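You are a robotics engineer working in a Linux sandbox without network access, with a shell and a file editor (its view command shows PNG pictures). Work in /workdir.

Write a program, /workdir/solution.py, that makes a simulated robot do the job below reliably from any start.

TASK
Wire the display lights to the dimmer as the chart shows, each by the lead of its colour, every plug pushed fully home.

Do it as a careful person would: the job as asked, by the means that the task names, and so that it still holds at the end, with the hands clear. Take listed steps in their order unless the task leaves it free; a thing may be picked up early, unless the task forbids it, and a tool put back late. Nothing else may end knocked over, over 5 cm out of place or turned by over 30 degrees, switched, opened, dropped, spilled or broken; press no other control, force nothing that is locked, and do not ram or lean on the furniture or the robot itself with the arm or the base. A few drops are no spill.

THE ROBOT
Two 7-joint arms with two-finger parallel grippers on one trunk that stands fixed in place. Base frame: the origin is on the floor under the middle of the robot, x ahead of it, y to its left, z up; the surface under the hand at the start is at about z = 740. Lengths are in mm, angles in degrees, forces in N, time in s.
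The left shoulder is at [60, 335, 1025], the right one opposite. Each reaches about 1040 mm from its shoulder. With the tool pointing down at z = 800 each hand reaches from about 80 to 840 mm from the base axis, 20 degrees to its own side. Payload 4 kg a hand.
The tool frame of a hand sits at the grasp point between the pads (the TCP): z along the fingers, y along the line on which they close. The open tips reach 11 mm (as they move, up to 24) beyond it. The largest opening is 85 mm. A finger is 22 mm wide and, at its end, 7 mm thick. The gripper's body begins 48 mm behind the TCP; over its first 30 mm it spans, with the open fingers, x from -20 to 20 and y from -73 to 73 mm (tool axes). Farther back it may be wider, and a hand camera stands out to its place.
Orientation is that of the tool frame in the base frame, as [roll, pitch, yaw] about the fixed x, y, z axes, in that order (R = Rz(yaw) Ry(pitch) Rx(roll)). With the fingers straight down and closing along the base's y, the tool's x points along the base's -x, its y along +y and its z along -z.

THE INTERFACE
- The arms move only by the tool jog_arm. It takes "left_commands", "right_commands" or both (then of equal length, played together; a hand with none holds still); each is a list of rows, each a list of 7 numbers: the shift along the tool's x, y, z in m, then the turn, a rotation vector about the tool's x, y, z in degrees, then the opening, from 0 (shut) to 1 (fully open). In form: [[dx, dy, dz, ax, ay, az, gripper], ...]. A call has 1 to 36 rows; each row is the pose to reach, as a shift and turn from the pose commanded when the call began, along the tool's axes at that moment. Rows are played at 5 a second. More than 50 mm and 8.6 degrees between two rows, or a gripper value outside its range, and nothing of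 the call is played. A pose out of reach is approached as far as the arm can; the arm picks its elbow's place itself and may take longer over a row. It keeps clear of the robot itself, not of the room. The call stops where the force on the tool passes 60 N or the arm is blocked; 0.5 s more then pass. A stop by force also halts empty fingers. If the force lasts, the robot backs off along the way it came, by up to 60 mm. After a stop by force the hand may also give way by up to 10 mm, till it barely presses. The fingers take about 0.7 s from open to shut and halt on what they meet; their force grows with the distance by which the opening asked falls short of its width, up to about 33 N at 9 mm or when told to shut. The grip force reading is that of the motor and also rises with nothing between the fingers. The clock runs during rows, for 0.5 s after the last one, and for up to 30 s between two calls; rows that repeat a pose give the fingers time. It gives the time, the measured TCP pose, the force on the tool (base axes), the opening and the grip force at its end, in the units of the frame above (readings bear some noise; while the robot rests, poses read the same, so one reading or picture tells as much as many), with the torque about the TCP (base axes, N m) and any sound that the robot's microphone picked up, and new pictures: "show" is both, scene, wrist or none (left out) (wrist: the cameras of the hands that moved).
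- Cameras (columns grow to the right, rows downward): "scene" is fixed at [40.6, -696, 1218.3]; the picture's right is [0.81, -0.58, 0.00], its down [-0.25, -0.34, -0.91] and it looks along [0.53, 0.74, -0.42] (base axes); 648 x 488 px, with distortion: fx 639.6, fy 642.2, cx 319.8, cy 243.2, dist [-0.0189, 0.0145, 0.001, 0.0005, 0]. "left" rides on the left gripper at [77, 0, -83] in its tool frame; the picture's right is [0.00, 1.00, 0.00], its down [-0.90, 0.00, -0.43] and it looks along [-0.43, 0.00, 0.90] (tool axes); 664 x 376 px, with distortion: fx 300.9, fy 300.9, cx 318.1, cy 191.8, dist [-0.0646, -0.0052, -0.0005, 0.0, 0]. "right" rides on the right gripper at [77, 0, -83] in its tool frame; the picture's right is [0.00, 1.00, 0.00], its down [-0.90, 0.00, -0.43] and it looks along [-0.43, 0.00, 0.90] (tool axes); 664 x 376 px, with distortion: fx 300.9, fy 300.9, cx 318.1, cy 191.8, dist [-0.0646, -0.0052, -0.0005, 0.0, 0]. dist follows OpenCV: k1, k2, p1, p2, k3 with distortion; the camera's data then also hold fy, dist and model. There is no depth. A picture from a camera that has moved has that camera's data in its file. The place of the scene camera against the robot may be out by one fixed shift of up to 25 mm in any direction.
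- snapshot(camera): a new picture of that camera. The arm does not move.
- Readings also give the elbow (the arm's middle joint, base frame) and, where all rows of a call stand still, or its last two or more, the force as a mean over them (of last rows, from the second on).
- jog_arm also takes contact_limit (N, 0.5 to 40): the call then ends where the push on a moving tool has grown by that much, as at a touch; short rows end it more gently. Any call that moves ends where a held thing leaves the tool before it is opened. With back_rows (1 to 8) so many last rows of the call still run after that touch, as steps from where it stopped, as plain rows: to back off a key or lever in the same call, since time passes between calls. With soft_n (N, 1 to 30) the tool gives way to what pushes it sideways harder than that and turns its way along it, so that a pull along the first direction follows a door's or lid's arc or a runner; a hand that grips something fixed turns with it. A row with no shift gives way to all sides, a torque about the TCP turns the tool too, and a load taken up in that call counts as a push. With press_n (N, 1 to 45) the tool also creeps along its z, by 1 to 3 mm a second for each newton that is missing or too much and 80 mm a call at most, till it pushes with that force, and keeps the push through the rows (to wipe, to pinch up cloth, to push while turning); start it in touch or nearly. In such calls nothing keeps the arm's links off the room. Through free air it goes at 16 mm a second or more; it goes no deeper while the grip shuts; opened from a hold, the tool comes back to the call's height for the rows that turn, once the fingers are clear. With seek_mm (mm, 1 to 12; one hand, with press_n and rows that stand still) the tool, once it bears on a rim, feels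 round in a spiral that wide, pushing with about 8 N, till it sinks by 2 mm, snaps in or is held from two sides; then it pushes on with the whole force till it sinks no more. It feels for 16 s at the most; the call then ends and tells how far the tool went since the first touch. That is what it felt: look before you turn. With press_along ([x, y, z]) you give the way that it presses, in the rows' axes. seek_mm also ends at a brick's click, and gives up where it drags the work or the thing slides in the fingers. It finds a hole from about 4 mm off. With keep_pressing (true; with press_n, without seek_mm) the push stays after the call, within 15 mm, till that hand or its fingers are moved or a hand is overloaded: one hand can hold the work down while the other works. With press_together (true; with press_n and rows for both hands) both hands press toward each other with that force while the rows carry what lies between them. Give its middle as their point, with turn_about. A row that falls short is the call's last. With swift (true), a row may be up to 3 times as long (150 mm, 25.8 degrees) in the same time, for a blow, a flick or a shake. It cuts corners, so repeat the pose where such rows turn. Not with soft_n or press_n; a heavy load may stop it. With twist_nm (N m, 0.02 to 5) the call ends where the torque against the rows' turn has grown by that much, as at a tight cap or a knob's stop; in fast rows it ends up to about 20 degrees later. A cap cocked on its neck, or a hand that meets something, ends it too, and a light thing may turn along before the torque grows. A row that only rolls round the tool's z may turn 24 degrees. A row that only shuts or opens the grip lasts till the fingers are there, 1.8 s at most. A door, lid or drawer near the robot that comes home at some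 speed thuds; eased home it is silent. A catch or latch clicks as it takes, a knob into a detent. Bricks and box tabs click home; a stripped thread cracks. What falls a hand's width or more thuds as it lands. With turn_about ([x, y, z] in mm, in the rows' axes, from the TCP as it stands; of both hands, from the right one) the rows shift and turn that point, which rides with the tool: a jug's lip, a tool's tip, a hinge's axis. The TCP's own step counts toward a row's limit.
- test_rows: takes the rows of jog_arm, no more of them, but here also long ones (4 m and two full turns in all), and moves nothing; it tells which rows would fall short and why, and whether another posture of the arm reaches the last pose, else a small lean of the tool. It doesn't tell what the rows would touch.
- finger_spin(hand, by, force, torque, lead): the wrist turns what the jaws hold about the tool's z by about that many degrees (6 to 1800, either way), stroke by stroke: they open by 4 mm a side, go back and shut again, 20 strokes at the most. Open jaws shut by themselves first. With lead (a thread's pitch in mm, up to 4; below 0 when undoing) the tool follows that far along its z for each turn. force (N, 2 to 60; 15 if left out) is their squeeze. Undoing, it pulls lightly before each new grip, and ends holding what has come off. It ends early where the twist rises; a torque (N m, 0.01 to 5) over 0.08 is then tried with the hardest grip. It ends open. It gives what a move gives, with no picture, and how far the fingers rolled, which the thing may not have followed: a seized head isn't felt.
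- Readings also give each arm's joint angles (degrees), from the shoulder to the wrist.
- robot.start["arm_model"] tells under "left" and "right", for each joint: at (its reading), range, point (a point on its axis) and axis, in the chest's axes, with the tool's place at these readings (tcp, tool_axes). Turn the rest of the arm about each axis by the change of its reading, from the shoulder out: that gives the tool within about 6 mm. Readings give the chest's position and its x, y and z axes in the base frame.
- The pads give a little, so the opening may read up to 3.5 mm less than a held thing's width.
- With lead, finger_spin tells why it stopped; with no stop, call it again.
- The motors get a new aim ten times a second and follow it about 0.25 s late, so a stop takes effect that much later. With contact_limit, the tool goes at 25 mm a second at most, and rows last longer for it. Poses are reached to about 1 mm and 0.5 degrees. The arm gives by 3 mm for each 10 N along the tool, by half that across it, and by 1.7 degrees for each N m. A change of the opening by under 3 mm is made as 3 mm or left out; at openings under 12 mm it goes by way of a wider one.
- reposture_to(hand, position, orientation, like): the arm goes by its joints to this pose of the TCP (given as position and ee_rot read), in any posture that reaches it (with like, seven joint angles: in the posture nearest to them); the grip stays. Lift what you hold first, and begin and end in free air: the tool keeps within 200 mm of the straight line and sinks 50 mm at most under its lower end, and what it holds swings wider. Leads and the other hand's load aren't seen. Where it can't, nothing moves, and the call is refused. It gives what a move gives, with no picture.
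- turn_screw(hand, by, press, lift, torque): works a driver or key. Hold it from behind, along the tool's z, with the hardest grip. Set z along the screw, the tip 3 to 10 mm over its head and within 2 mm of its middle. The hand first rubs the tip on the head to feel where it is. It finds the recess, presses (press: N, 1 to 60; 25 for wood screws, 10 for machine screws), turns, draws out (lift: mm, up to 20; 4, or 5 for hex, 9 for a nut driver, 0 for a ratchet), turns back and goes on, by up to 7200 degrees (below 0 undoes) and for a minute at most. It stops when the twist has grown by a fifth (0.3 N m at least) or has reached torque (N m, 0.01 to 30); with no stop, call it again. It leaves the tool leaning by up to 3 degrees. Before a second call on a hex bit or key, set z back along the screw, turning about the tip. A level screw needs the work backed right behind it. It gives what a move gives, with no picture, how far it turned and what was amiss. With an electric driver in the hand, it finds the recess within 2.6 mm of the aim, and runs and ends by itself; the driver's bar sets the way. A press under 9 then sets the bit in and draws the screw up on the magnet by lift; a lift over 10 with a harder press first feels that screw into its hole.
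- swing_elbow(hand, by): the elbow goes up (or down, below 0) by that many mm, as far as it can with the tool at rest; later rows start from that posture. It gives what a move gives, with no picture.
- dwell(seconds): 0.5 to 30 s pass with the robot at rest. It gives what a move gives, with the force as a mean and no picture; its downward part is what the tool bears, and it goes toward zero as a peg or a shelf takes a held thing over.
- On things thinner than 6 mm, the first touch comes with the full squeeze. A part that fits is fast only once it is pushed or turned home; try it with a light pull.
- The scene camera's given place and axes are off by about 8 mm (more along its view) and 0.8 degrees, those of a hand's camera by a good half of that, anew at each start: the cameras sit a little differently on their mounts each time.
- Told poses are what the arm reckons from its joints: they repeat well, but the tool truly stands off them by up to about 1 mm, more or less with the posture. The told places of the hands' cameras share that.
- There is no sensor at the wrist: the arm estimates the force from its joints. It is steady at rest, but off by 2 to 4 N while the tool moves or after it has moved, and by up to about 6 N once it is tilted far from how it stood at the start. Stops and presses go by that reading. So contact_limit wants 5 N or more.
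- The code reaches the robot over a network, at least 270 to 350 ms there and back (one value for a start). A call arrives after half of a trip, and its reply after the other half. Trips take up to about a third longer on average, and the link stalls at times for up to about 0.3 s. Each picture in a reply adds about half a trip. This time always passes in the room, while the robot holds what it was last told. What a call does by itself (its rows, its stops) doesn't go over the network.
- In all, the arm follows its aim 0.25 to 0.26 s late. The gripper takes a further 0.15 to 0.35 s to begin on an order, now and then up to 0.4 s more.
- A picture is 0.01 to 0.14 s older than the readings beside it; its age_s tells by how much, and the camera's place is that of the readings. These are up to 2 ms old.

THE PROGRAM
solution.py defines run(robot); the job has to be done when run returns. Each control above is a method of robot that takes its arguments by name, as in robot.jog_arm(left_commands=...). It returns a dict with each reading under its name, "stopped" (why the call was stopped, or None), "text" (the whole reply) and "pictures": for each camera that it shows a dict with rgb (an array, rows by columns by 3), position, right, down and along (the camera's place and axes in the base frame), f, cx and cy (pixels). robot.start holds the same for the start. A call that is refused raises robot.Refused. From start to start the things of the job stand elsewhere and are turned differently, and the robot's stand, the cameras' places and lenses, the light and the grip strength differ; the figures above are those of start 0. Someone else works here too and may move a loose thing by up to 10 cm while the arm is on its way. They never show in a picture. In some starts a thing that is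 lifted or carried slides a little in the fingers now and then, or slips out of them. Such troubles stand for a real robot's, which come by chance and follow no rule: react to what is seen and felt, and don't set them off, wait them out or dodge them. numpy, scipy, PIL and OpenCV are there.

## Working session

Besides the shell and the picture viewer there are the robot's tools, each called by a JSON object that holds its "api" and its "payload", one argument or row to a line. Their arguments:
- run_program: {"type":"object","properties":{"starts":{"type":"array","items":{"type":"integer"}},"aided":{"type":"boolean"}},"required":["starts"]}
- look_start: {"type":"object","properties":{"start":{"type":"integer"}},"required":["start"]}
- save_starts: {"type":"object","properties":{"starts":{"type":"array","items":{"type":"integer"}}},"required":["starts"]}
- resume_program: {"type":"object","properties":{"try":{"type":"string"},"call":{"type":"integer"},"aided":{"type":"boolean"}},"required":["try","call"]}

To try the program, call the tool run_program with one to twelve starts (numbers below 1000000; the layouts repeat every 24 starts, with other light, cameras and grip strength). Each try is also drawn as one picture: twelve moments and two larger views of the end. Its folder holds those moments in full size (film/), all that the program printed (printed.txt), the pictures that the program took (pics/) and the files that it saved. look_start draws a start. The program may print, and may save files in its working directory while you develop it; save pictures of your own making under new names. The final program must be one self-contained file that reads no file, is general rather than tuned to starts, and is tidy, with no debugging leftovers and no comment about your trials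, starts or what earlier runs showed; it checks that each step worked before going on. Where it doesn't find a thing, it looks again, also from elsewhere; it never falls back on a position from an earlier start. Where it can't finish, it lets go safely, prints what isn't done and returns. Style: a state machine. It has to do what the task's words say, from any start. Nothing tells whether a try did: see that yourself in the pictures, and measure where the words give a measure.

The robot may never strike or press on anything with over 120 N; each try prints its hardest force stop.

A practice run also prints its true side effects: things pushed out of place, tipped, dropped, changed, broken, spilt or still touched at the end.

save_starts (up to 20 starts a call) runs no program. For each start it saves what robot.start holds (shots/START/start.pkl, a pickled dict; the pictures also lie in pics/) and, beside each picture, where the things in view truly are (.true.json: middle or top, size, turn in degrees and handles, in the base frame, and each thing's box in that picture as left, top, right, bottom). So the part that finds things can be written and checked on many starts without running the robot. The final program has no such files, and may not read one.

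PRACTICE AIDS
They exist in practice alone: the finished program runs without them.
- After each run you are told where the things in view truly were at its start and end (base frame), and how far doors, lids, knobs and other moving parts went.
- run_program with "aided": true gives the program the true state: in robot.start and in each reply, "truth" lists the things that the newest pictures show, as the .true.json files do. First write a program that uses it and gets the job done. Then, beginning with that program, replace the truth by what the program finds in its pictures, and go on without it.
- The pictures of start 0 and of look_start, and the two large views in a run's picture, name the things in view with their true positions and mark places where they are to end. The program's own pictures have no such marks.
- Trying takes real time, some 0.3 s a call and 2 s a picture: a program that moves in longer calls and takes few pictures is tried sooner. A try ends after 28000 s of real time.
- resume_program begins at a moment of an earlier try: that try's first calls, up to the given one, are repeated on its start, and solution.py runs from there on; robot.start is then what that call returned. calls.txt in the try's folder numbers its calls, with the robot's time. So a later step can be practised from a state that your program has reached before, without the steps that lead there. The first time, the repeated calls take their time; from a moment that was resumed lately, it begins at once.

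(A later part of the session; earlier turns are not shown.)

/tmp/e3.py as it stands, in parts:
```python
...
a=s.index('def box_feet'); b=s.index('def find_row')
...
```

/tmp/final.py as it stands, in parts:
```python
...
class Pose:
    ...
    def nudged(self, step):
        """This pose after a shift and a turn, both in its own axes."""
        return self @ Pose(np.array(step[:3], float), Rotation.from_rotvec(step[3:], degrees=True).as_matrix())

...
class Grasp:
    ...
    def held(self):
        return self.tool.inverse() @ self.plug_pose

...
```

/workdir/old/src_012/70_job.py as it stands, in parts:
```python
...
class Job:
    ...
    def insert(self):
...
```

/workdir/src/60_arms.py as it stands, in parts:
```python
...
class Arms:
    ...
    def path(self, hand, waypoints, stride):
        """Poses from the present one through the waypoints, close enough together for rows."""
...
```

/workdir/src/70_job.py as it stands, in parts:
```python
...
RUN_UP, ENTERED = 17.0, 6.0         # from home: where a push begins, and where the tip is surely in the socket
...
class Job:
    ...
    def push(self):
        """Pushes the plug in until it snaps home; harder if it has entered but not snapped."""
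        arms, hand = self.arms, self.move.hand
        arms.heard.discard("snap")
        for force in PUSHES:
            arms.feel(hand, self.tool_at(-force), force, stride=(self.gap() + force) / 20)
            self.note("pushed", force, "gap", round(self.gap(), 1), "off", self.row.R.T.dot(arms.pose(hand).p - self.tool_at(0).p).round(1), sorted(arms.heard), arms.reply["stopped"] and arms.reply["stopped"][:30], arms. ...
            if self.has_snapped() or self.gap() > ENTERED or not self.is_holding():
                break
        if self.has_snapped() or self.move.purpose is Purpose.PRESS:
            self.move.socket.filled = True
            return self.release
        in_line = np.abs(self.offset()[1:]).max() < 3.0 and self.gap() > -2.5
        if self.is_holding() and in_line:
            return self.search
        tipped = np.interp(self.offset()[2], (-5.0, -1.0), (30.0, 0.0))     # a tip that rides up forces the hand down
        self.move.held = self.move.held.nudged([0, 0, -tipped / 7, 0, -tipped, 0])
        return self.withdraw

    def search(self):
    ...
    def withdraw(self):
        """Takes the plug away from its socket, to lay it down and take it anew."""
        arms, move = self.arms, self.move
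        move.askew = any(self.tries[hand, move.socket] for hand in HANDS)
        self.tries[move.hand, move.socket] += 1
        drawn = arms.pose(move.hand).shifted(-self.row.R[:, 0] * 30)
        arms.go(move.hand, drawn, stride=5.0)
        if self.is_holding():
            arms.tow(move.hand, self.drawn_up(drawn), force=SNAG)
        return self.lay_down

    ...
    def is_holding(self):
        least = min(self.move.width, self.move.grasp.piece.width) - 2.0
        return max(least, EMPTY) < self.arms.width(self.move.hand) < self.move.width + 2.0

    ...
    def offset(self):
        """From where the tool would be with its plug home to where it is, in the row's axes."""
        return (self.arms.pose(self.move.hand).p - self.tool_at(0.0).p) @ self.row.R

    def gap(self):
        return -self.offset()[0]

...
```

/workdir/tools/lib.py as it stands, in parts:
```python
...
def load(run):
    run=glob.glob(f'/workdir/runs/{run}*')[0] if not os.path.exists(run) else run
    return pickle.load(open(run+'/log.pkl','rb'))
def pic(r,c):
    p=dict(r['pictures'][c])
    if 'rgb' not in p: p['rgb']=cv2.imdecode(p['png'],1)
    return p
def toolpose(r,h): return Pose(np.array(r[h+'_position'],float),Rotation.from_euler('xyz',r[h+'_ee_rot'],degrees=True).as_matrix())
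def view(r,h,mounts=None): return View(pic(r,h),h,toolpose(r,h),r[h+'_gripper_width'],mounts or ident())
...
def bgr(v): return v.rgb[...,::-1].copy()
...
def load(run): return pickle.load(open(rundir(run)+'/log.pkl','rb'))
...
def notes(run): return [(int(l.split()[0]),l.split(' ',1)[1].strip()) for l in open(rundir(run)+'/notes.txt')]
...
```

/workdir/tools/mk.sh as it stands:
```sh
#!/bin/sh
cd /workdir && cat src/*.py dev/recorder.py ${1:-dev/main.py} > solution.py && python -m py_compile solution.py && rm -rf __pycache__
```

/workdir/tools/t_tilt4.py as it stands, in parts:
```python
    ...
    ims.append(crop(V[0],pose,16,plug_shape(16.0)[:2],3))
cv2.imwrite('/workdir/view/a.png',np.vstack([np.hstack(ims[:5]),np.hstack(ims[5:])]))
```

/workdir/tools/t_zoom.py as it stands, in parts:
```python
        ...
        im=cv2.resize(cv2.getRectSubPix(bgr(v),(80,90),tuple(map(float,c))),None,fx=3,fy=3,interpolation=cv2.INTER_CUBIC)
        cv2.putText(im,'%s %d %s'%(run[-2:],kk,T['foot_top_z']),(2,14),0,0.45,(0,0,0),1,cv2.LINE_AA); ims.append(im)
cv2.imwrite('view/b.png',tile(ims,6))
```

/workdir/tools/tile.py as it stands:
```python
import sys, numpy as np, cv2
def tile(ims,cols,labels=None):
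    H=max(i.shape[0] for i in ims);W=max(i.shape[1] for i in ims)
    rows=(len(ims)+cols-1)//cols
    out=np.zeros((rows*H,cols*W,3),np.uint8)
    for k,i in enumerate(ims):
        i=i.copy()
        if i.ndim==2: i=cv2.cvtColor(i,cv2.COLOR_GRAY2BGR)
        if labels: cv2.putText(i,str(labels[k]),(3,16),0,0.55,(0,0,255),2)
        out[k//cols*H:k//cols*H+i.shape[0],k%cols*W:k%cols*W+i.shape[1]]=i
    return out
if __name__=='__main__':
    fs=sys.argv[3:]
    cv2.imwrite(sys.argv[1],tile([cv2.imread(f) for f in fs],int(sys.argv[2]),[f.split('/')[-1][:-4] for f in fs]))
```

View /workdir/runs/030_start160/film.png

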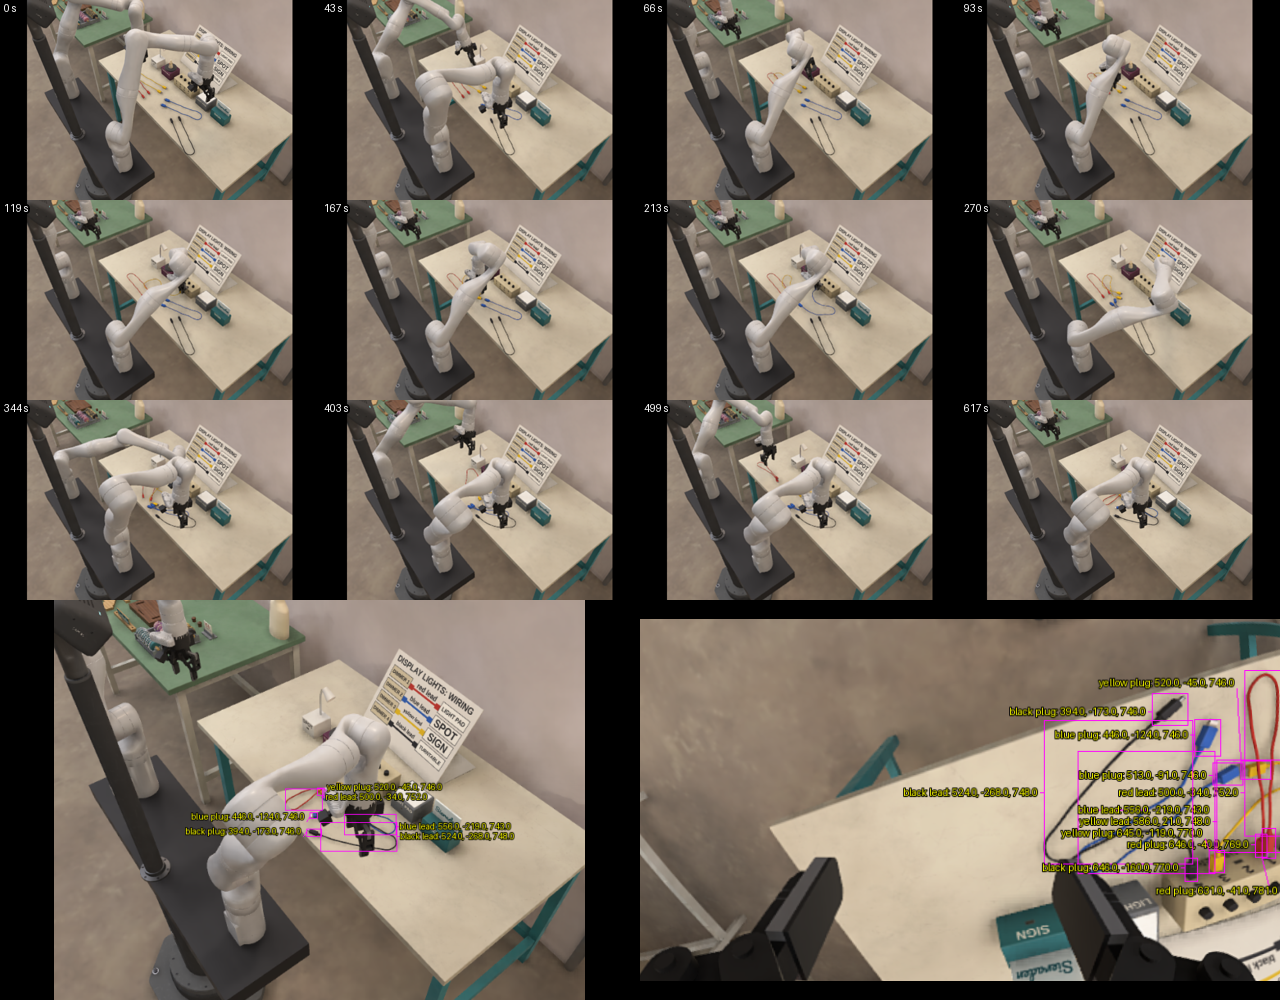

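```bash
cd /workdir && python - <<'EOF'
def rep(a,b):
    global s
    assert s.count(a)==1,(s.count(a),a)
    s=s.replace(a,b)
p='src/70_job.py'; s=open(p).read()
rep('''        if self.is_holding() and in_line:
            return self.search
        tipped = np.interp(self.offset()[2], (-5.0, -1.0), (30.0, 0.0))     # a tip that rides up forces the hand down
        self.move.held = self.move.held.nudged([0, 0, -tipped / 7, 0, -tipped, 0])
        return self.withdraw
''','''        return self.search if self.is_holding() and in_line else self.withdraw
''')
rep('''        """Takes the plug away from its socket, to lay it down and take it anew."""
        arms, move = self.arms, self.move
''','''        """Takes the plug away from its socket, to be laid level: a tip that rode up has forced the hand down."""
        arms, move = self.arms, self.move
        if self.gap() < RUN_UP - 5.0:
            pitch = np.clip(-3.5 * self.offset()[2], -20.0, 30.0)
            move.held = move.held.nudged([0, 0, -abs(pitch) / 7, 0, -pitch, 0])
''')
open(p,'w').write(s)
EOF
tools/mk.sh; cat tools/final.py
```

```text
# builds the clean solution.py (no notes)
import glob,re,py_compile,sys
s=''.join(open(f).read() for f in sorted(glob.glob('/workdir/src/*.py')))
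s=re.sub(r'    def note\(self, \*words\):\n.*\n\n','',s)
s=re.sub(r'(?m)^ *self\.note\(.*\n','',s)
s=s.rstrip('\n')+'\n'
out=sys.argv[1] if len(sys.argv)>1 else '/workdir/solution.py'
open(out,'w').write(s); compile(s,out,'exec')
assert 'note' not in s
print(len(s.split('\n')),'lines')
```

{"api": "run_program", "payload": {
  "starts": [146,147,148,150,153,159,162,163,164,165,166,167],
  "aided": true
}}

```text
start 146: the program ran to its end; ended at 668 s after 185 calls; force stops 0; side effects: none; picture: runs/031_start146/film.png
truly, at the start (base frame, mm): red lead middle [299.0, 303.0, 742.0]; red plug middle [324.0, 161.0, 746.0], turned -159.0 degrees; red plug middle [373.0, 179.0, 746.0], turned -159.0 degrees; blue lead middle [456.0, -70.0, 743.0]; blue plug middle [416.0, 69.0, 746.0], turned 6.0 degrees; blue plug middle [468.0, 74.0, 746.0], turned 6.0 degrees; yellow lead middle [526.0, 367.0, 743.0]; yellow plug middle [479.0, 231.0, 746.0], turned 171.0 degrees; yellow plug middle [530.0, 223.0, 746.0], turned 171.0 degrees; black lead middle [420.0, -226.0, 743.0]; black plug middle [348.0, -100.0, 746.0], turned 19.0 degrees; black plug middle [397.0, -83.0, 746.0], turned 19.0 degrees; wiring chart middle [790.0, 167.0, 873.0], turned -87.0 degrees
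truly, at the end (base frame, mm): red lead middle [426.0, 12.0, 755.0]; red plug middle [546.0, -130.0, 770.0], turned -90.0 degrees; red plug middle [546.0, 109.0, 770.0], turned -88.0 degrees; blue lead middle [439.0, 193.0, 753.0]; blue plug middle [546.0, 370.0, 770.0], turned -89.0 degrees; blue plug middle [546.0, 69.0, 770.0], turned -90.0 degrees; yellow lead middle [490.0, -61.0, 770.0]; yellow plug middle [546.0, 29.0, 770.0], turned -89.0 degrees; yellow plug middle [546.0, -270.0, 770.0], turned -92.0 degrees; black lead middle [454.0, 97.0, 766.0]; black plug middle [546.0, 229.0, 770.0], turned -88.0 degrees; black plug middle [546.0, -9.0, 770.0], turned -93.0 degrees
{'survey': 10, 'comb': 1, 'haul': 1, 'inspect': 1}

start 147: the program ran to its end; ended at 862 s after 233 calls; force stops 0; side effects: none; picture: runs/031_start147/film.png
truly, at the start (base frame, mm): red lead middle [608.0, 409.0, 743.0]; red plug middle [552.0, 275.0, 746.0], turned 167.0 degrees; red plug middle [603.0, 264.0, 746.0], turned 167.0 degrees; blue lead middle [641.0, -24.0, 743.0]; blue plug middle [560.0, 89.0, 746.0], turned 34.0 degrees; blue plug middle [603.0, 119.0, 746.0], turned 34.0 degrees; yellow lead middle [663.0, 322.0, 743.0]; yellow plug middle [614.0, 187.0, 746.0], turned 169.0 degrees; yellow plug middle [665.0, 177.0, 746.0], turned 169.0 degrees; black lead middle [423.0, -77.0, 738.0]; black plug middle [490.0, 51.0, 746.0], turned -38.0 degrees; black plug middle [531.0, 19.0, 746.0], turned -38.0 degrees
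truly, at the end (base frame, mm): red lead middle [569.0, 37.0, 752.0]; red plug middle [696.0, -80.0, 770.0], turned -90.0 degrees; red plug middle [696.0, 159.0, 770.0], turned -89.0 degrees; blue lead middle [598.0, 234.0, 753.0]; blue plug middle [696.0, 119.0, 770.0], turned -90.0 degrees; blue plug middle [696.0, 420.0, 770.0], turned -90.0 degrees; yellow lead middle [607.0, -27.0, 753.0]; yellow plug middle [696.0, -220.0, 770.0], turned -91.0 degrees; yellow plug middle [696.0, 80.0, 770.0], turned -90.0 degrees; black lead middle [570.0, 166.0, 750.0]; black plug middle [696.0, 280.0, 770.0], turned -90.0 degrees; black plug middle [696.0, 40.0, 770.0], turned -90.0 degrees
{'survey': 12, 'lay_down': 2, 'comb': 2, 'give_up_grasp': 1, 'inspect': 1}

start 148: the program ran to its end; ended at 954 s after 291 calls; force stops 0; side effects: none; picture: runs/031_start148/film.png
truly, at the start (base frame, mm): red lead middle [413.0, 56.0, 743.0]; red plug middle [449.0, -84.0, 746.0], turned -155.0 degrees; red plug middle [496.0, -62.0, 746.0], turned -155.0 degrees; blue lead middle [610.0, -187.0, 743.0]; blue plug middle [573.0, -48.0, 746.0], turned 5.0 degrees; blue plug middle [625.0, -44.0, 746.0], turned 5.0 degrees; yellow lead middle [546.0, 162.0, 743.0]; yellow plug middle [573.0, 20.0, 746.0], turned -159.0 degrees; yellow plug middle [622.0, 39.0, 746.0], turned -159.0 degrees; black lead middle [457.0, -292.0, 743.0]; black plug middle [418.0, -153.0, 746.0], turned 5.0 degrees; black plug middle [470.0, -148.0, 746.0], turned 5.0 degrees
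truly, at the end (base frame, mm): red lead middle [527.0, -118.0, 760.0]; red plug middle [646.0, 10.0, 770.0], turned -90.0 degrees; red plug middle [646.0, -230.0, 770.0], turned 90.0 degrees; blue lead middle [538.0, 104.0, 751.0]; blue plug middle [646.0, 269.0, 770.0], turned -90.0 degrees; blue plug middle [646.0, -31.0, 770.0], turned -89.0 degrees; yellow lead middle [564.0, -182.0, 757.0]; yellow plug middle [646.0, -70.0, 770.0], turned -90.0 degrees; yellow plug middle [646.0, -370.0, 770.0], turned -90.0 degrees; black lead middle [521.0, -10.0, 751.0]; black plug middle [646.0, 130.0, 770.0], turned -90.0 degrees; black plug middle [646.0, -110.0, 770.0], turned -90.0 degrees
{'survey': 18, 'lay_down': 6, 'inspect': 2, 'reseat': 1, 'give_up_grasp': 1}

start 150: the program ran to its end; ended at 711 s after 188 calls; force stops 0; side effects: none; picture: runs/031_start150/film.png
truly, at the start (base frame, mm): red lead middle [601.0, 351.0, 743.0]; red plug middle [604.0, 206.0, 746.0], turned -168.0 degrees; red plug middle [655.0, 216.0, 746.0], turned -168.0 degrees; blue lead middle [658.0, -236.0, 743.0]; blue plug middle [595.0, -111.0, 746.0], turned 20.0 degrees; blue plug middle [643.0, -88.0, 746.0], turned 15.0 degrees; yellow lead middle [661.0, 235.0, 743.0]; yellow plug middle [614.0, 102.0, 746.0], turned 166.0 degrees; yellow plug middle [664.0, 90.0, 746.0], turned 166.0 degrees; black lead middle [590.0, -275.0, 743.0]; black plug middle [497.0, -163.0, 746.0], turned 31.0 degrees; black plug middle [543.0, -138.0, 746.0], turned 29.0 degrees
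truly, at the end (base frame, mm): red lead middle [613.0, 15.0, 760.0]; red plug middle [696.0, -130.0, 770.0], turned -90.0 degrees; red plug middle [696.0, 110.0, 770.0], turned -90.0 degrees; blue lead middle [585.0, 194.0, 754.0]; blue plug middle [696.0, 369.0, 770.0], turned -89.0 degrees; blue plug middle [696.0, 70.0, 770.0], turned -89.0 degrees; yellow lead middle [583.0, -95.0, 753.0]; yellow plug middle [696.0, -270.0, 770.0], turned -91.0 degrees; yellow plug middle [696.0, 29.0, 770.0], turned -90.0 degrees; black lead middle [568.0, 100.0, 751.0]; black plug middle [696.0, 230.0, 771.0], turned -90.0 degrees; black plug middle [696.0, -10.0, 770.0], turned -90.0 degrees
{'survey': 10, 'lay_down': 1, 'inspect': 1}

start 153: the program ran to its end; ended at 674 s after 186 calls; force stops 0; side effects: none; picture: runs/031_start153/film.png
truly, at the start (base frame, mm): red lead middle [440.0, 154.0, 742.0]; red plug middle [479.0, 15.0, 746.0], turned -154.0 degrees; red plug middle [526.0, 38.0, 746.0], turned -154.0 degrees; blue lead middle [649.0, -160.0, 743.0]; blue plug middle [573.0, -43.0, 746.0], turned 32.0 degrees; blue plug middle [617.0, -16.0, 746.0], turned 32.0 degrees; yellow lead middle [606.0, 245.0, 743.0]; yellow plug middle [565.0, 106.0, 746.0], turned 174.0 degrees; yellow plug middle [616.0, 100.0, 746.0], turned 174.0 degrees; black lead middle [519.0, -211.0, 743.0]; black plug middle [458.0, -80.0, 746.0], turned 15.0 degrees; black plug middle [508.0, -66.0, 746.0], turned 15.0 degrees
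truly, at the end (base frame, mm): red lead middle [573.0, -107.0, 759.0]; red plug middle [696.0, 10.0, 770.0], turned -90.0 degrees; red plug middle [696.0, -230.0, 770.0], turned -90.0 degrees; blue lead middle [584.0, 106.0, 752.0]; blue plug middle [696.0, 269.0, 770.0], turned -89.0 degrees; blue plug middle [696.0, -30.0, 770.0], turned -89.0 degrees; yellow lead middle [609.0, -170.0, 758.0]; yellow plug middle [696.0, -370.0, 770.0], turned -90.0 degrees; yellow plug middle [696.0, -70.0, 770.0], turned -91.0 degrees; black lead middle [590.0, -37.0, 757.0]; black plug middle [696.0, 129.0, 770.0], turned -89.0 degrees; black plug middle [696.0, -110.0, 770.0], turned -90.0 degrees
{'survey': 10, 'lay_down': 1, 'comb': 1, 'inspect': 1}

start 159: the program ran to its end; ended at 1463 s after 465 calls; force stops 0; side effects: none; picture: runs/031_start159/film.png
truly, at the start (base frame, mm): red lead middle [522.0, 351.0, 743.0]; red plug middle [499.0, 208.0, 746.0], turned -179.0 degrees; red plug middle [551.0, 210.0, 746.0], turned -179.0 degrees; blue lead middle [489.0, -66.0, 744.0]; blue plug middle [414.0, 55.0, 746.0], turned 22.0 degrees; blue plug middle [462.0, 74.0, 746.0], turned 22.0 degrees; yellow lead middle [587.0, 211.0, 773.0]; yellow plug middle [520.0, 97.0, 746.0], turned 161.0 degrees; yellow plug middle [569.0, 79.0, 746.0], turned 161.0 degrees; black lead middle [498.0, -193.0, 743.0]; black plug middle [456.0, -54.0, 746.0], turned 6.0 degrees; black plug middle [508.0, -49.0, 746.0], turned 6.0 degrees; wiring chart middle [862.0, 169.0, 873.0], turned -82.0 degrees
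truly, at the end (base frame, mm): red lead middle [516.0, 58.0, 757.0]; red plug middle [595.0, -129.0, 770.0], turned -94.0 degrees; red plug middle [596.0, 110.0, 770.0], turned -92.0 degrees; blue lead middle [518.0, 160.0, 757.0]; blue plug middle [595.0, 70.0, 770.0], turned -92.0 degrees; yellow lead middle [541.0, -105.0, 766.0]; yellow plug middle [596.0, -270.0, 770.0], turned 89.0 degrees; yellow plug middle [595.0, 28.0, 770.0], turned -85.0 degrees; black lead middle [490.0, 141.0, 750.0]; black plug middle [596.0, -10.0, 770.0], turned -92.0 degrees; black plug middle [498.0, 176.0, 752.0], turned -79.0 degrees
Not sure: the blue lead was pushed into the dimmer, but does not look fully home.
Not sure: the blue lead was pushed into its light, but does not look fully home.
Not done: the black lead is not plugged into its light.
{'survey': 32, 'lay_down': 10, 'give_up_grasp': 11, 'inspect': 1, 'reseat': 2}

start 162: the program ran to its end; ended at 734 s after 200 calls; force stops 0; side effects: none; picture: runs/031_start162/film.png
truly, at the start (base frame, mm): red lead middle [565.0, 230.0, 744.0]; red plug middle [488.0, 118.0, 748.0], turned 167.0 degrees; red plug middle [547.0, 75.0, 746.0], turned 163.0 degrees; blue lead middle [650.0, -311.0, 743.0]; blue plug middle [618.0, -173.0, 746.0], turned 7.0 degrees; blue plug middle [666.0, -166.0, 746.0], turned 3.0 degrees; yellow lead middle [521.0, 148.0, 743.0]; yellow plug middle [551.0, 7.0, 746.0], turned -159.0 degrees; yellow plug middle [599.0, 28.0, 746.0], turned -163.0 degrees; black lead middle [619.0, -200.0, 743.0]; black plug middle [574.0, -63.0, 746.0], turned 7.0 degrees; black plug middle [625.0, -55.0, 746.0], turned 7.0 degrees
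truly, at the end (base frame, mm): red lead middle [570.0, -40.0, 751.0]; red plug middle [696.0, -180.0, 770.0], turned -91.0 degrees; red plug middle [696.0, 60.0, 770.0], turned -91.0 degrees; blue lead middle [607.0, 154.0, 754.0]; blue plug middle [696.0, 320.0, 770.0], turned -90.0 degrees; blue plug middle [696.0, 20.0, 770.0], turned -90.0 degrees; yellow lead middle [577.0, -167.0, 751.0]; yellow plug middle [696.0, -320.0, 770.0], turned -90.0 degrees; yellow plug middle [696.0, -20.0, 770.0], turned -89.0 degrees; black lead middle [602.0, 58.0, 761.0]; black plug middle [696.0, 180.0, 770.0], turned 58.0 degrees; black plug middle [696.0, -60.0, 770.0], turned -91.0 degrees
{'survey': 11, 'lay_down': 2, 'inspect': 1}

start 163: the program ran to its end; ended at 725 s after 212 calls; force stops 0; side effects: none; picture: runs/031_start163/film.png
truly, at the start (base frame, mm): red lead middle [409.0, 227.0, 743.0]; red plug middle [466.0, 96.0, 746.0], turned -144.0 degrees; red plug middle [494.0, 112.0, 746.0], turned -161.0 degrees; blue lead middle [622.0, -271.0, 743.0]; blue plug middle [571.0, -143.0, 746.0], turned 23.0 degrees; blue plug middle [619.0, -123.0, 746.0], turned 23.0 degrees; yellow lead middle [456.0, 69.0, 743.0]; yellow plug middle [474.0, -70.0, 746.0], turned -157.0 degrees; yellow plug middle [527.0, -61.0, 746.0], turned -163.0 degrees; black lead middle [382.0, -316.0, 741.0]; black plug middle [419.0, -176.0, 746.0], turned -25.0 degrees; black plug middle [466.0, -198.0, 746.0], turned -25.0 degrees; wiring chart middle [898.0, -184.0, 873.0], turned -87.0 degrees
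truly, at the end (base frame, mm): red lead middle [518.0, -145.0, 751.0]; red plug middle [646.0, -280.0, 770.0], turned -90.0 degrees; red plug middle [646.0, -40.0, 770.0], turned -90.0 degrees; blue lead middle [531.0, 66.0, 760.0]; blue plug middle [646.0, 219.0, 770.0], turned -90.0 degrees; blue plug middle [646.0, -80.0, 770.0], turned -91.0 degrees; yellow lead middle [527.0, -271.0, 749.0]; yellow plug middle [646.0, -420.0, 770.0], turned -91.0 degrees; yellow plug middle [646.0, -120.0, 770.0], turned -89.0 degrees; black lead middle [518.0, -44.0, 751.0]; black plug middle [646.0, 79.0, 770.0], turned -89.0 degrees; black plug middle [646.0, -160.0, 770.0], turned -90.0 degrees
{'survey': 12, 'lay_down': 2, 'give_up_grasp': 1, 'comb': 1, 'inspect': 1}

start 164: the program ran to its end; ended at 677 s after 207 calls; force stops 0; side effects: none; picture: runs/031_start164/film.png
truly, at the start (base frame, mm): red lead middle [353.0, 14.0, 742.0]; red plug middle [400.0, -123.0, 746.0], turned -151.0 degrees; red plug middle [445.0, -98.0, 746.0], turned -151.0 degrees; blue lead middle [524.0, -351.0, 743.0]; blue plug middle [524.0, -205.0, 746.0], turned -2.0 degrees; blue plug middle [573.0, -217.0, 746.0], turned -9.0 degrees; yellow lead middle [507.0, 83.0, 743.0]; yellow plug middle [491.0, -61.0, 746.0], turned -176.0 degrees; yellow plug middle [542.0, -57.0, 746.0], turned -176.0 degrees; black lead middle [478.0, -407.0, 743.0]; black plug middle [393.0, -287.0, 746.0], turned 26.0 degrees; black plug middle [440.0, -271.0, 746.0], turned 23.0 degrees; wiring chart middle [866.0, -24.0, 873.0], turned -86.0 degrees
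truly, at the end (base frame, mm): red lead middle [470.0, -136.0, 753.0]; red plug middle [596.0, -280.0, 770.0], turned -91.0 degrees; red plug middle [595.0, -40.0, 770.0], turned -90.0 degrees; blue lead middle [499.0, 33.0, 752.0]; blue plug middle [596.0, 220.0, 770.0], turned -90.0 degrees; blue plug middle [596.0, -80.0, 770.0], turned -89.0 degrees; yellow lead middle [486.0, -244.0, 755.0]; yellow plug middle [596.0, -420.0, 770.0], turned -91.0 degrees; yellow plug middle [595.0, -119.0, 770.0], turned -94.0 degrees; black lead middle [487.0, -51.0, 755.0]; black plug middle [596.0, -160.0, 770.0], turned -91.0 degrees; black plug middle [596.0, 80.0, 770.0], turned -90.0 degrees
{'survey': 11, 'lay_down': 2, 'comb': 1, 'inspect': 1}

start 165: the program ran to its end; ended at 1081 s after 320 calls; force stops 0; side effects: none; picture: runs/031_start165/film.png
truly, at the start (base frame, mm): red lead middle [563.0, 134.0, 743.0]; red plug middle [465.0, 28.0, 746.0], turned 148.0 degrees; red plug middle [509.0, 0.0, 746.0], turned 148.0 degrees; blue lead middle [579.0, -211.0, 743.0]; blue plug middle [564.0, -64.0, 746.0], turned -17.0 degrees; blue plug middle [613.0, -79.0, 746.0], turned -17.0 degrees; yellow lead middle [723.0, 96.0, 779.0]; yellow plug middle [632.0, 13.0, 746.0], turned 147.0 degrees; yellow plug middle [676.0, -15.0, 746.0], turned 147.0 degrees; black lead middle [433.0, -372.0, 740.0]; black plug middle [499.0, -243.0, 746.0], turned -37.0 degrees; black plug middle [540.0, -274.0, 746.0], turned -37.0 degrees
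truly, at the end (base frame, mm): red lead middle [577.0, -128.0, 750.0]; red plug middle [696.0, -280.0, 770.0], turned -90.0 degrees; red plug middle [696.0, -40.0, 770.0], turned -91.0 degrees; blue lead middle [609.0, 78.0, 751.0]; blue plug middle [695.0, -79.0, 770.0], turned -94.0 degrees; blue plug middle [696.0, 219.0, 770.0], turned -89.0 degrees; yellow lead middle [595.0, -274.0, 759.0]; yellow plug middle [696.0, -420.0, 770.0], turned -90.0 degrees; yellow plug middle [696.0, -120.0, 769.0], turned -90.0 degrees; black lead middle [573.0, -62.0, 751.0]; black plug middle [696.0, 79.0, 770.0], turned -89.0 degrees; black plug middle [696.0, -160.0, 770.0], turned -90.0 degrees
{'survey': 18, 'lay_down': 6, 'comb': 1, 'give_up_grasp': 1, 'inspect': 2, 'reseat': 1}

start 166: the program ran to its end; ended at 1364 s after 424 calls; force stops 0; side effects: none; picture: runs/031_start166/film.png
truly, at the start (base frame, mm): red lead middle [453.0, 277.0, 743.0]; red plug middle [412.0, 138.0, 746.0], turned 174.0 degrees; red plug middle [464.0, 133.0, 746.0], turned 174.0 degrees; blue lead middle [500.0, -287.0, 743.0]; blue plug middle [526.0, -145.0, 746.0], turned -21.0 degrees; blue plug middle [574.0, -163.0, 746.0], turned -21.0 degrees; yellow lead middle [576.0, 184.0, 743.0]; yellow plug middle [536.0, 62.0, 746.0], turned 150.0 degrees; yellow plug middle [581.0, 36.0, 746.0], turned 150.0 degrees; black lead middle [375.0, -166.0, 743.0]; black plug middle [366.0, -21.0, 746.0], turned -7.0 degrees; black plug middle [418.0, -28.0, 746.0], turned -7.0 degrees
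truly, at the end (base frame, mm): red lead middle [471.0, -86.0, 753.0]; red plug middle [596.0, -230.0, 770.0], turned -91.0 degrees; red plug middle [596.0, 10.0, 770.0], turned -91.0 degrees; blue lead middle [484.0, 122.0, 753.0]; blue plug middle [596.0, 270.0, 770.0], turned -90.0 degrees; blue plug middle [596.0, -30.0, 770.0], turned -91.0 degrees; yellow lead middle [485.0, -212.0, 752.0]; yellow plug middle [596.0, -370.0, 770.0], turned 89.0 degrees; yellow plug middle [595.0, -71.0, 770.0], turned -87.0 degrees; black lead middle [479.0, -27.0, 751.0]; black plug middle [596.0, 130.0, 770.0], turned -89.0 degrees; black plug middle [596.0, -110.0, 770.0], turned -90.0 degrees
{'survey': 24, 'lay_down': 8, 'withdraw': 1, 'inspect': 3, 'reseat': 2, 'give_up_grasp': 3, 'comb': 1, 'hand_over': 2}

start 167: the program ran to its end; ended at 701 s after 203 calls; force stops 0; side effects: none; picture: runs/031_start167/film.png
truly, at the start (base frame, mm): red lead middle [494.0, 230.0, 743.0]; red plug middle [429.0, 101.0, 746.0], turned 164.0 degrees; red plug middle [479.0, 86.0, 746.0], turned 164.0 degrees; blue lead middle [548.0, -206.0, 743.0]; blue plug middle [554.0, -62.0, 746.0], turned -8.0 degrees; blue plug middle [604.0, -74.0, 746.0], turned -13.0 degrees; yellow lead middle [604.0, 238.0, 743.0]; yellow plug middle [543.0, 112.0, 746.0], turned 159.0 degrees; yellow plug middle [592.0, 93.0, 746.0], turned 159.0 degrees; black lead middle [552.0, -124.0, 743.0]; black plug middle [554.0, 12.0, 746.0], turned -17.0 degrees; black plug middle [607.0, 18.0, 746.0], turned -11.0 degrees
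truly, at the end (base frame, mm): red lead middle [560.0, 57.0, 757.0]; red plug middle [646.0, -130.0, 770.0], turned -90.0 degrees; red plug middle [646.0, 110.0, 770.0], turned -91.0 degrees; blue lead middle [557.0, 202.0, 756.0]; blue plug middle [646.0, 369.0, 770.0], turned -87.0 degrees; blue plug middle [646.0, 69.0, 769.0], turned -90.0 degrees; yellow lead middle [525.0, -117.0, 749.0]; yellow plug middle [646.0, -270.0, 770.0], turned -91.0 degrees; yellow plug middle [646.0, 29.0, 770.0], turned -89.0 degrees; black lead middle [519.0, 101.0, 750.0]; black plug middle [646.0, 230.0, 770.0], turned -90.0 degrees; black plug middle [646.0, -10.0, 770.0], turned -91.0 degrees
{'survey': 12, 'comb': 2, 'give_up_grasp': 1, 'inspect': 2, 'reseat': 1}
```

```bash
cd /workdir; python tools/brief.py -a 031_start159 | cut -c1-300; python tools/brief.py 031_start166 | cut -c1-300; python tools/t_gauge.py 031; head -20 tools/t_seq.py
```

```text
== 031_start159
23 l yel 569,79,-112 s-4 R L-20 >s-4 p0 t0 L h-0.8 w16.8 lay [548 43] -100
37 l yel 546,41,-102 s-4 I-20 >s-4 p0 t0 I h0.2 w16.1 P gap0.5 SNAP
52 r yel 511,93,-98 s-4 I-320 TILT(z2.2 p0 r87 L0.0 I) >s-4 p0 t0 I h0.1 w11.9 | r yel 512,93,-98 s-4 I-320 | l yel 511,92,-103 s16 L-15 H-320 >s16 p0 t0 H h4.5 GIVEUP
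76 l red 551,209,-90 s-4 I60 >s-4 p0 t0 I h-0.2 w11.9 P gap1.1 SNAP
91 r yel 574,71,-64 s-4 R L-320 >s-4 p0 t0 L h0.1 w17.1 lay [542 20] -63
106 l yel 574,-10,-73 s-4 R L-320 >s-4 p1 t4 L h-0.6 w16.8 lay [548 -39] -72
120 r yel 550,-41,-78 s-4 I-320 >s-4 p0 t0 I h-0.3 w16.1 P gap-0.2 SNAP
136 r blu 455,70,108 s-4 I20 >s-4 p0 t0 I h-0.0 w16.1 P gap1.6 SNAP
152 l bla 457,-55,95 s-4 I-60 >s-4 p0 t0 I h-0.3 w11.9 P gap1.0 SNAP
168 l red 541,221,42 s-4 I-180 >s-4 p0 t0 I h-0.5 w11.9 P gap-0.1 SNAP
184 l blu 404,55,117 s-4 O I320 >s-4 p0 t0 I h0.4 w16.1 P gap1.0 SNAP
206 l bla 546,53,57 s-4 I181 >s-4 p0 t124 I h0.5 w12.2 lay [430 110] 57
 INSP blue True None
235 RESEAT >s-4 p8 t197 P h-0.2 w0.0 GIVEUP
245 RESEAT >s-4 p0 t0 P h-0.0 w16.1 P gap-0.1 off[0.1 0.5 0. ] P gap-0.8 off[ 0.8 0.4 -1.9]
256 l blu 506,26,30 arc108 L20 >arc88 p5 t137 L h5.7 GIVEUP
266 r blu 511,36,45 arc96 L20 >arc76 p0 t19 L h10.1 GIVEUP
276 l blu 588,87,-137 s10 L20 A R L20 | l blu 554,74,31 arc36 L20 >arc36 p0 t12 L h10.0 GIVEUP
287 l blu 589,87,-134 s16 L10 A R L20 | r blu 587,88,26 s-18 L10 R L20 >s-14 p0 t8 L h-0.2 w16.1 lay [431 150] 26
304 l blu 441,143,62 s-4 I20 | l blu 443,144,-135 s-16 C20 | l blu 439,144,51 s-30 A C20 >arc36 p0 t0 L h2.2 w0.0 GIVEUP
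318 l bla 543,23,30 arc36 L181 >arc36 p0 t0 L h6.1 GIVEUP
330 r bla 532,18,25 arc48 L181 >arc48 p0 t24 L h-0.0 w3.1 lay [450 -50] 29
345 l blu 496,119,17 s-4 I20 TILT(z2.8 p-13 r0 L0.0 I) >s-4 p0 t0 I h-0.2 w16.1 P gap-0.4 SNAP
364 l bla 526,-28,-36 arc96 L181 | l bla 536,-14,-8 arc96 L181 >arc106 p0 t50 L h6.2 GIVEUP
375 l bla 476,81,-59 arc168 L181 >arc168 p0 t0 L h2.3 w3.1 lay [470 -90] 68
390 r bla 557,-37,142 s-4 L-15 R L181 UNSEEN GIVEUP
398 l bla 502,-19,-27 s-4 I181 UNSEEN GIVEUP
405 r bla 501,-16,139 s10 L181 UNSEEN GIVEUP
413 l bla 423,26,-45 arc90 L181 >arc90 p0 t0 L h0.4 w3.1 lay [430 110] -70
427 r bla 501,-19,-79 s16 L181 >s16 p0 t102 L h1.2 w11.9 lay [410 -50] -79
442 l bla 494,-18,-78 s-9 I181 >s-9 p0 t0 I h-0.1 w11.9 lay [491 250] -10
== 031_start166
23 l blu 575,-165,73 s-9 R L20 >s-9 p0 t0 L h-0.3 w16.8 lay [ 547 -114 ] 70
53 l yel 582,34,-122 s4 L-15 R L-20 >s4 p0 t0 L h0.8 w16.8 lay [547  7] -100
83 r yel 519,-39,102 s-4 I-320 | r yel 519,-44,-84 s-30 C-320 | r yel 519,-42,-85 s-4 I-320 >s-9 p0 t15 I h0.8 w16.1 P gap5.1 off[-5.1 0.  0.2] P gap-12.4 off[12.4 -0.2 -3.3] lay [ 489 -370 ] 0
126 l blu 509,-66,24 arc78 L320 | l blu 525,-52,56 arc58 L320 >arc38 p0 t0 L h-0.1 w2.4 lay [469 -30] 15
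 INSP blue True None
151 RESEAT >s-4 p0 t83 P h-0.0 w0.0 GIVEUP
161 l blu 544,-66,16 arc36 L20 >arc36 p0 t0 L h8.6 GIVEUP
229 r yel 448,-219,180 s-9 I-320 TILT(z4.3 p8 r89 L10.0 I) >s-9 p0 t22 I h0.6 w12.0 | r yel 442,-217,178 s-9 L10 I-320 >s-16 p0 t0 C h-0.1 | r yel 440,-220,180 s-4 C-320 >s-9 p0 t15 L h0.1 w12.0 lay [ 409 -310 ] 69
259 l yel 408,-312,69 s16 L-15 H-320 >s16 p0 t0 H h-0.5 w12.0 TAKEN 18.0 lay [449 30] 0
300 r yel 434,3,21 s-4 I-320 | r yel 379,-10,-21 arc60 L-320 >arc60 p0 t0 L h0.5 w3.1 lay [409 90] -96
316 r yel 414,89,-89 s-4 I-320 TILT(z2.3 p-0 r88 L0.0 I) >s-4 p0 t0 I h0.1 w12.0 | r yel 414,89,-90 s-4 I-320 | l yel 417,81,-77 s16 L-15 H-320 >s16 p0 t0 H h0.5 w12.0 TAKEN 16.1 P gap-2.8 SNAP
350 l blu 514,-68,31 arc36 L320 >arc56 p0 t43 L h1.9 w0.0 GIVEUP
361 l blu 555,-24,24 s-9 I320 | l blu 503,-48,32 arc72 L320 >arc72 p0 t0 L h-0.1 w2.9 lay [449 70] -43
402 RESEAT >s-4 p0 t0 P h-0.0 w16.1 P gap-0.8 off[ 0.8 -0.1 1.1] P gap-5.1 off[ 5.1 -0.3 0.2]
031_start147 153 yellow 3 est a-0.3 z1.7 p-9 r0 true z2.0 p-9 ['0.0', 'INSERT'] g16.0 p-1.1!
031_start148 247 red 3 est a0.1 z2.1 p-0 r30 true z2.0 p0 ['0.0', 'INSERT'] g12.1 p9.2 s-1.7!
031_start150 161 black 3 est a0.0 z0.0 p0 r0 true z0.0 p0 ['0.0', 'INSERT'] g12.0 p7.2 s-2.0!
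031_start159 57 yellow 3 est a-1.0 z2.2 p0 r87 true z2.0 p0 ['0.0', 'INSERT'] g11.9
031_start159 350 blue 3 est a0.6 z2.8 p-13 r0 true z3.0 p-13 ['0.0', 'INSERT'] g16.1 p-0.4!
031_start163 188 red 3 est a-1.6 z3.7 p1 r-0 true z4.0 p2 ['10.0', 'INSERT'] g12.0 p-1.6!
031_start164 27 yellow 2 est a0.0 z0.0 p0 r0 true z0.0 p0 ['0.0', 'INSERT'] g15.9 p8.5 s-1.8!
031_start165 44 yellow 2 est a-0.9 z0.8 p6 r0 true z2.0 p7 ['10.0', 'INSERT'] g15.8 p0.6!
031_start165 148 yellow 2 est a0.0 z0.0 p0 r0 true z3.0 p0 ['0.0', 'INSERT'] g11.9
031_start165 177 yellow 3 est a-1.0 z2.6 p1 r87 true z2.0 p0 ['0.0', 'INSERT']
031_start166 90 yellow 2 est a0.0 z0.0 p0 r0 true z0.0 p0 ['0.0', 'INSERT'] g16.1 p5.1 p-12.4
031_start166 177 blue 3 est a-0.3 z1.9 p-6 r0 true z1.0 p-6 ['0.0', 'INSERT'] g16.1 p-0.3!
031_start166 235 yellow 3 est a-3.0 z4.3 p8 r89 true z4.0 p8 ['10.0', 'INSERT'] g12.0
031_start166 321 yellow 3 est a-0.6 z2.3 p-0 r88 true z2.0 p0 ['0.0', 'INSERT'] g12.0
031_start167 57 blue 2 est a0.0 z0.0 p0 r0 true z0.0 p0 ['0.0', 'INSERT'] g15.8 p2.8 p-0.2!
031_start167 95 blue 3 est a-0.7 z2.1 p-5 r-0 true z1.0 p-5 ['0.0', 'INSERT'] g15.8 p-0.4!
106 [ 0.   -0.02] [0.34 0.37]
exec(open('/workdir/tools/lib.py').read())
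for d in sorted(sum([glob.glob('/workdir/runs/%s_*'%a) for a in sys.argv[1:]],[])):
    run=os.path.basename(d); N=notes(run); seq={}; col=None
    for k,t in N:
        w=t.split()
        if w[0]=='move': col=w[2]
        if w[0]=='grip':
            roll=float(w[w.index('roll')+1]); arc=float(w[2]); pur=w[w.index('for')+1]
            seq.setdefault(col if pur!='PRESS' else 'press',[]).append('R' if roll else 'c' if arc else {'INSERT':'I','LAY':'L','COMB':'o','HAND_OVER':'H','PRESS':'P'}[pur])
        if t in('STATE withdraw',): seq[col].append('!')
        if t in('STATE realign',): seq[col].append('~')
        if t in('STATE give_up_grasp',): seq.setdefault(col,[]).append('x')
        if t=='STATE lay_down' and seq[col][-1] in 'IH': seq[col].append('v')
    print(run,' '.join('%s:%-10s'%(c[:3],''.join(s)) for c,s in sorted(seq.items())))
```

```bash
cd /workdir && cat > tools/t_pop.py <<'EOF'
import sys; sys.path.insert(0,'/workdir/tools')
from lib import *
for d in sorted(sum([glob.glob(f'/workdir/runs/{r}*') for r in sys.argv[1:]],[])):
    if not os.path.exists(d+'/log.pkl'): continue
    run=os.path.basename(d); L=load(run); N=notes(run)
    for k,r in enumerate(L):
        if 'pop' in str(r.get('heard')) or 'thud' in str(r.get('heard')):
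            mv=[t for kk,t in N if kk<k and t.startswith('move')][-1].split(); h=mv[1]
            st=[t for kk,t in N if kk<k and t.startswith('STATE')][-1]
            print(run,k,r['heard'],h,mv[2],st,toolpose(L[k-1],h).p.round(),'->',toolpose(r,h).p.round(),'w',r[h+'_gripper_width'],(r.get('stopped') or '')[:14],r[h+'_force'],r['_call'][1].get('contact_limit'))
EOF
python tools/t_pop.py 017 018 019 021 029 030 031; python - <<'EOF'
import sys; sys.path.insert(0,'/workdir/tools')
from lib import *
ims=[]
for run,ks in (('031_start159',(206,207,222,235)),('031_start166',(126,127,129,141))):
    L=load(run)
    for k in ks:
        while not L[k]['pictures']: k+=1
        h='left' if 'left' in L[k]['pictures'] else 'right'
        im=bgr(view(L[k],h)); cv2.putText(im,'%s %d %s'%(run,k,h),(3,14),0,0.5,(0,255,0),1); ims.append(im)
cv2.imwrite('/workdir/view/a.png',np.hstack([np.vstack(ims[:4]),np.vstack(ims[4:])]))
EOF
```

```text
017_start15 114 thud left red STATE carry [499. 169. 845.] -> [ 499. -130.  845.] w 11.8  [1.8, 1.0, 1.4] 14.0
017_start19 222 pop right blue STATE lift [ 566. -161.  766.] -> [ 533. -153.  798.] w 2.7  [1.1, -0.3, -1.6] 14.0
017_start19 229 thud right blue STATE release [506. 107. 890.] -> [507. 107. 964.] w 70.0  [-2.0, -1.2, 0.9] None
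017_start21 71 thud left yellow STATE release [574.  26. 766.] -> [574.  26. 766.] w 70.0  [-0.7, -0.9, -1.8] None
017_start21 227 pop right yellow STATE lay_down [ 647. -115.  765.] -> [ 641. -118.  765.] w 2.0 stopped in row [-3.2, -0.2, 0.1] 14.0
017_start21 271 thud left yellow STATE survey [ 495. -174.  965.] -> [ 532.   66. 1016.] w 85.2  [0.7, -1.6, -1.2] None
030_start160 124 thud left red STATE release [536. 148. 893.] -> [536. 148. 965.] w 70.5  [-0.7, 0.0, 1.7] None
031_start146 116 thud right yellow STATE carry [449. 248. 846.] -> [ 344. -266.  846.] w 16.0  [2.9, 2.5, 0.6] 14.0
031_start148 136 pop left yellow STATE lay_down [595. -60. 767.] -> [499. -52. 766.] w 1.9  [-2.1, -0.5, 1.5] 14.0
031_start159 216 pop left black STATE lay_down [540.  47. 773.] -> [528.  60. 776.] w 12.2 stopped in row [0.0, -2.3, 1.5] 14.0
031_start166 133 pop left blue STATE lift [536. -35. 766.] -> [499. -58. 798.] w 1.9  [-1.5, -0.6, -1.3] 14.0
```

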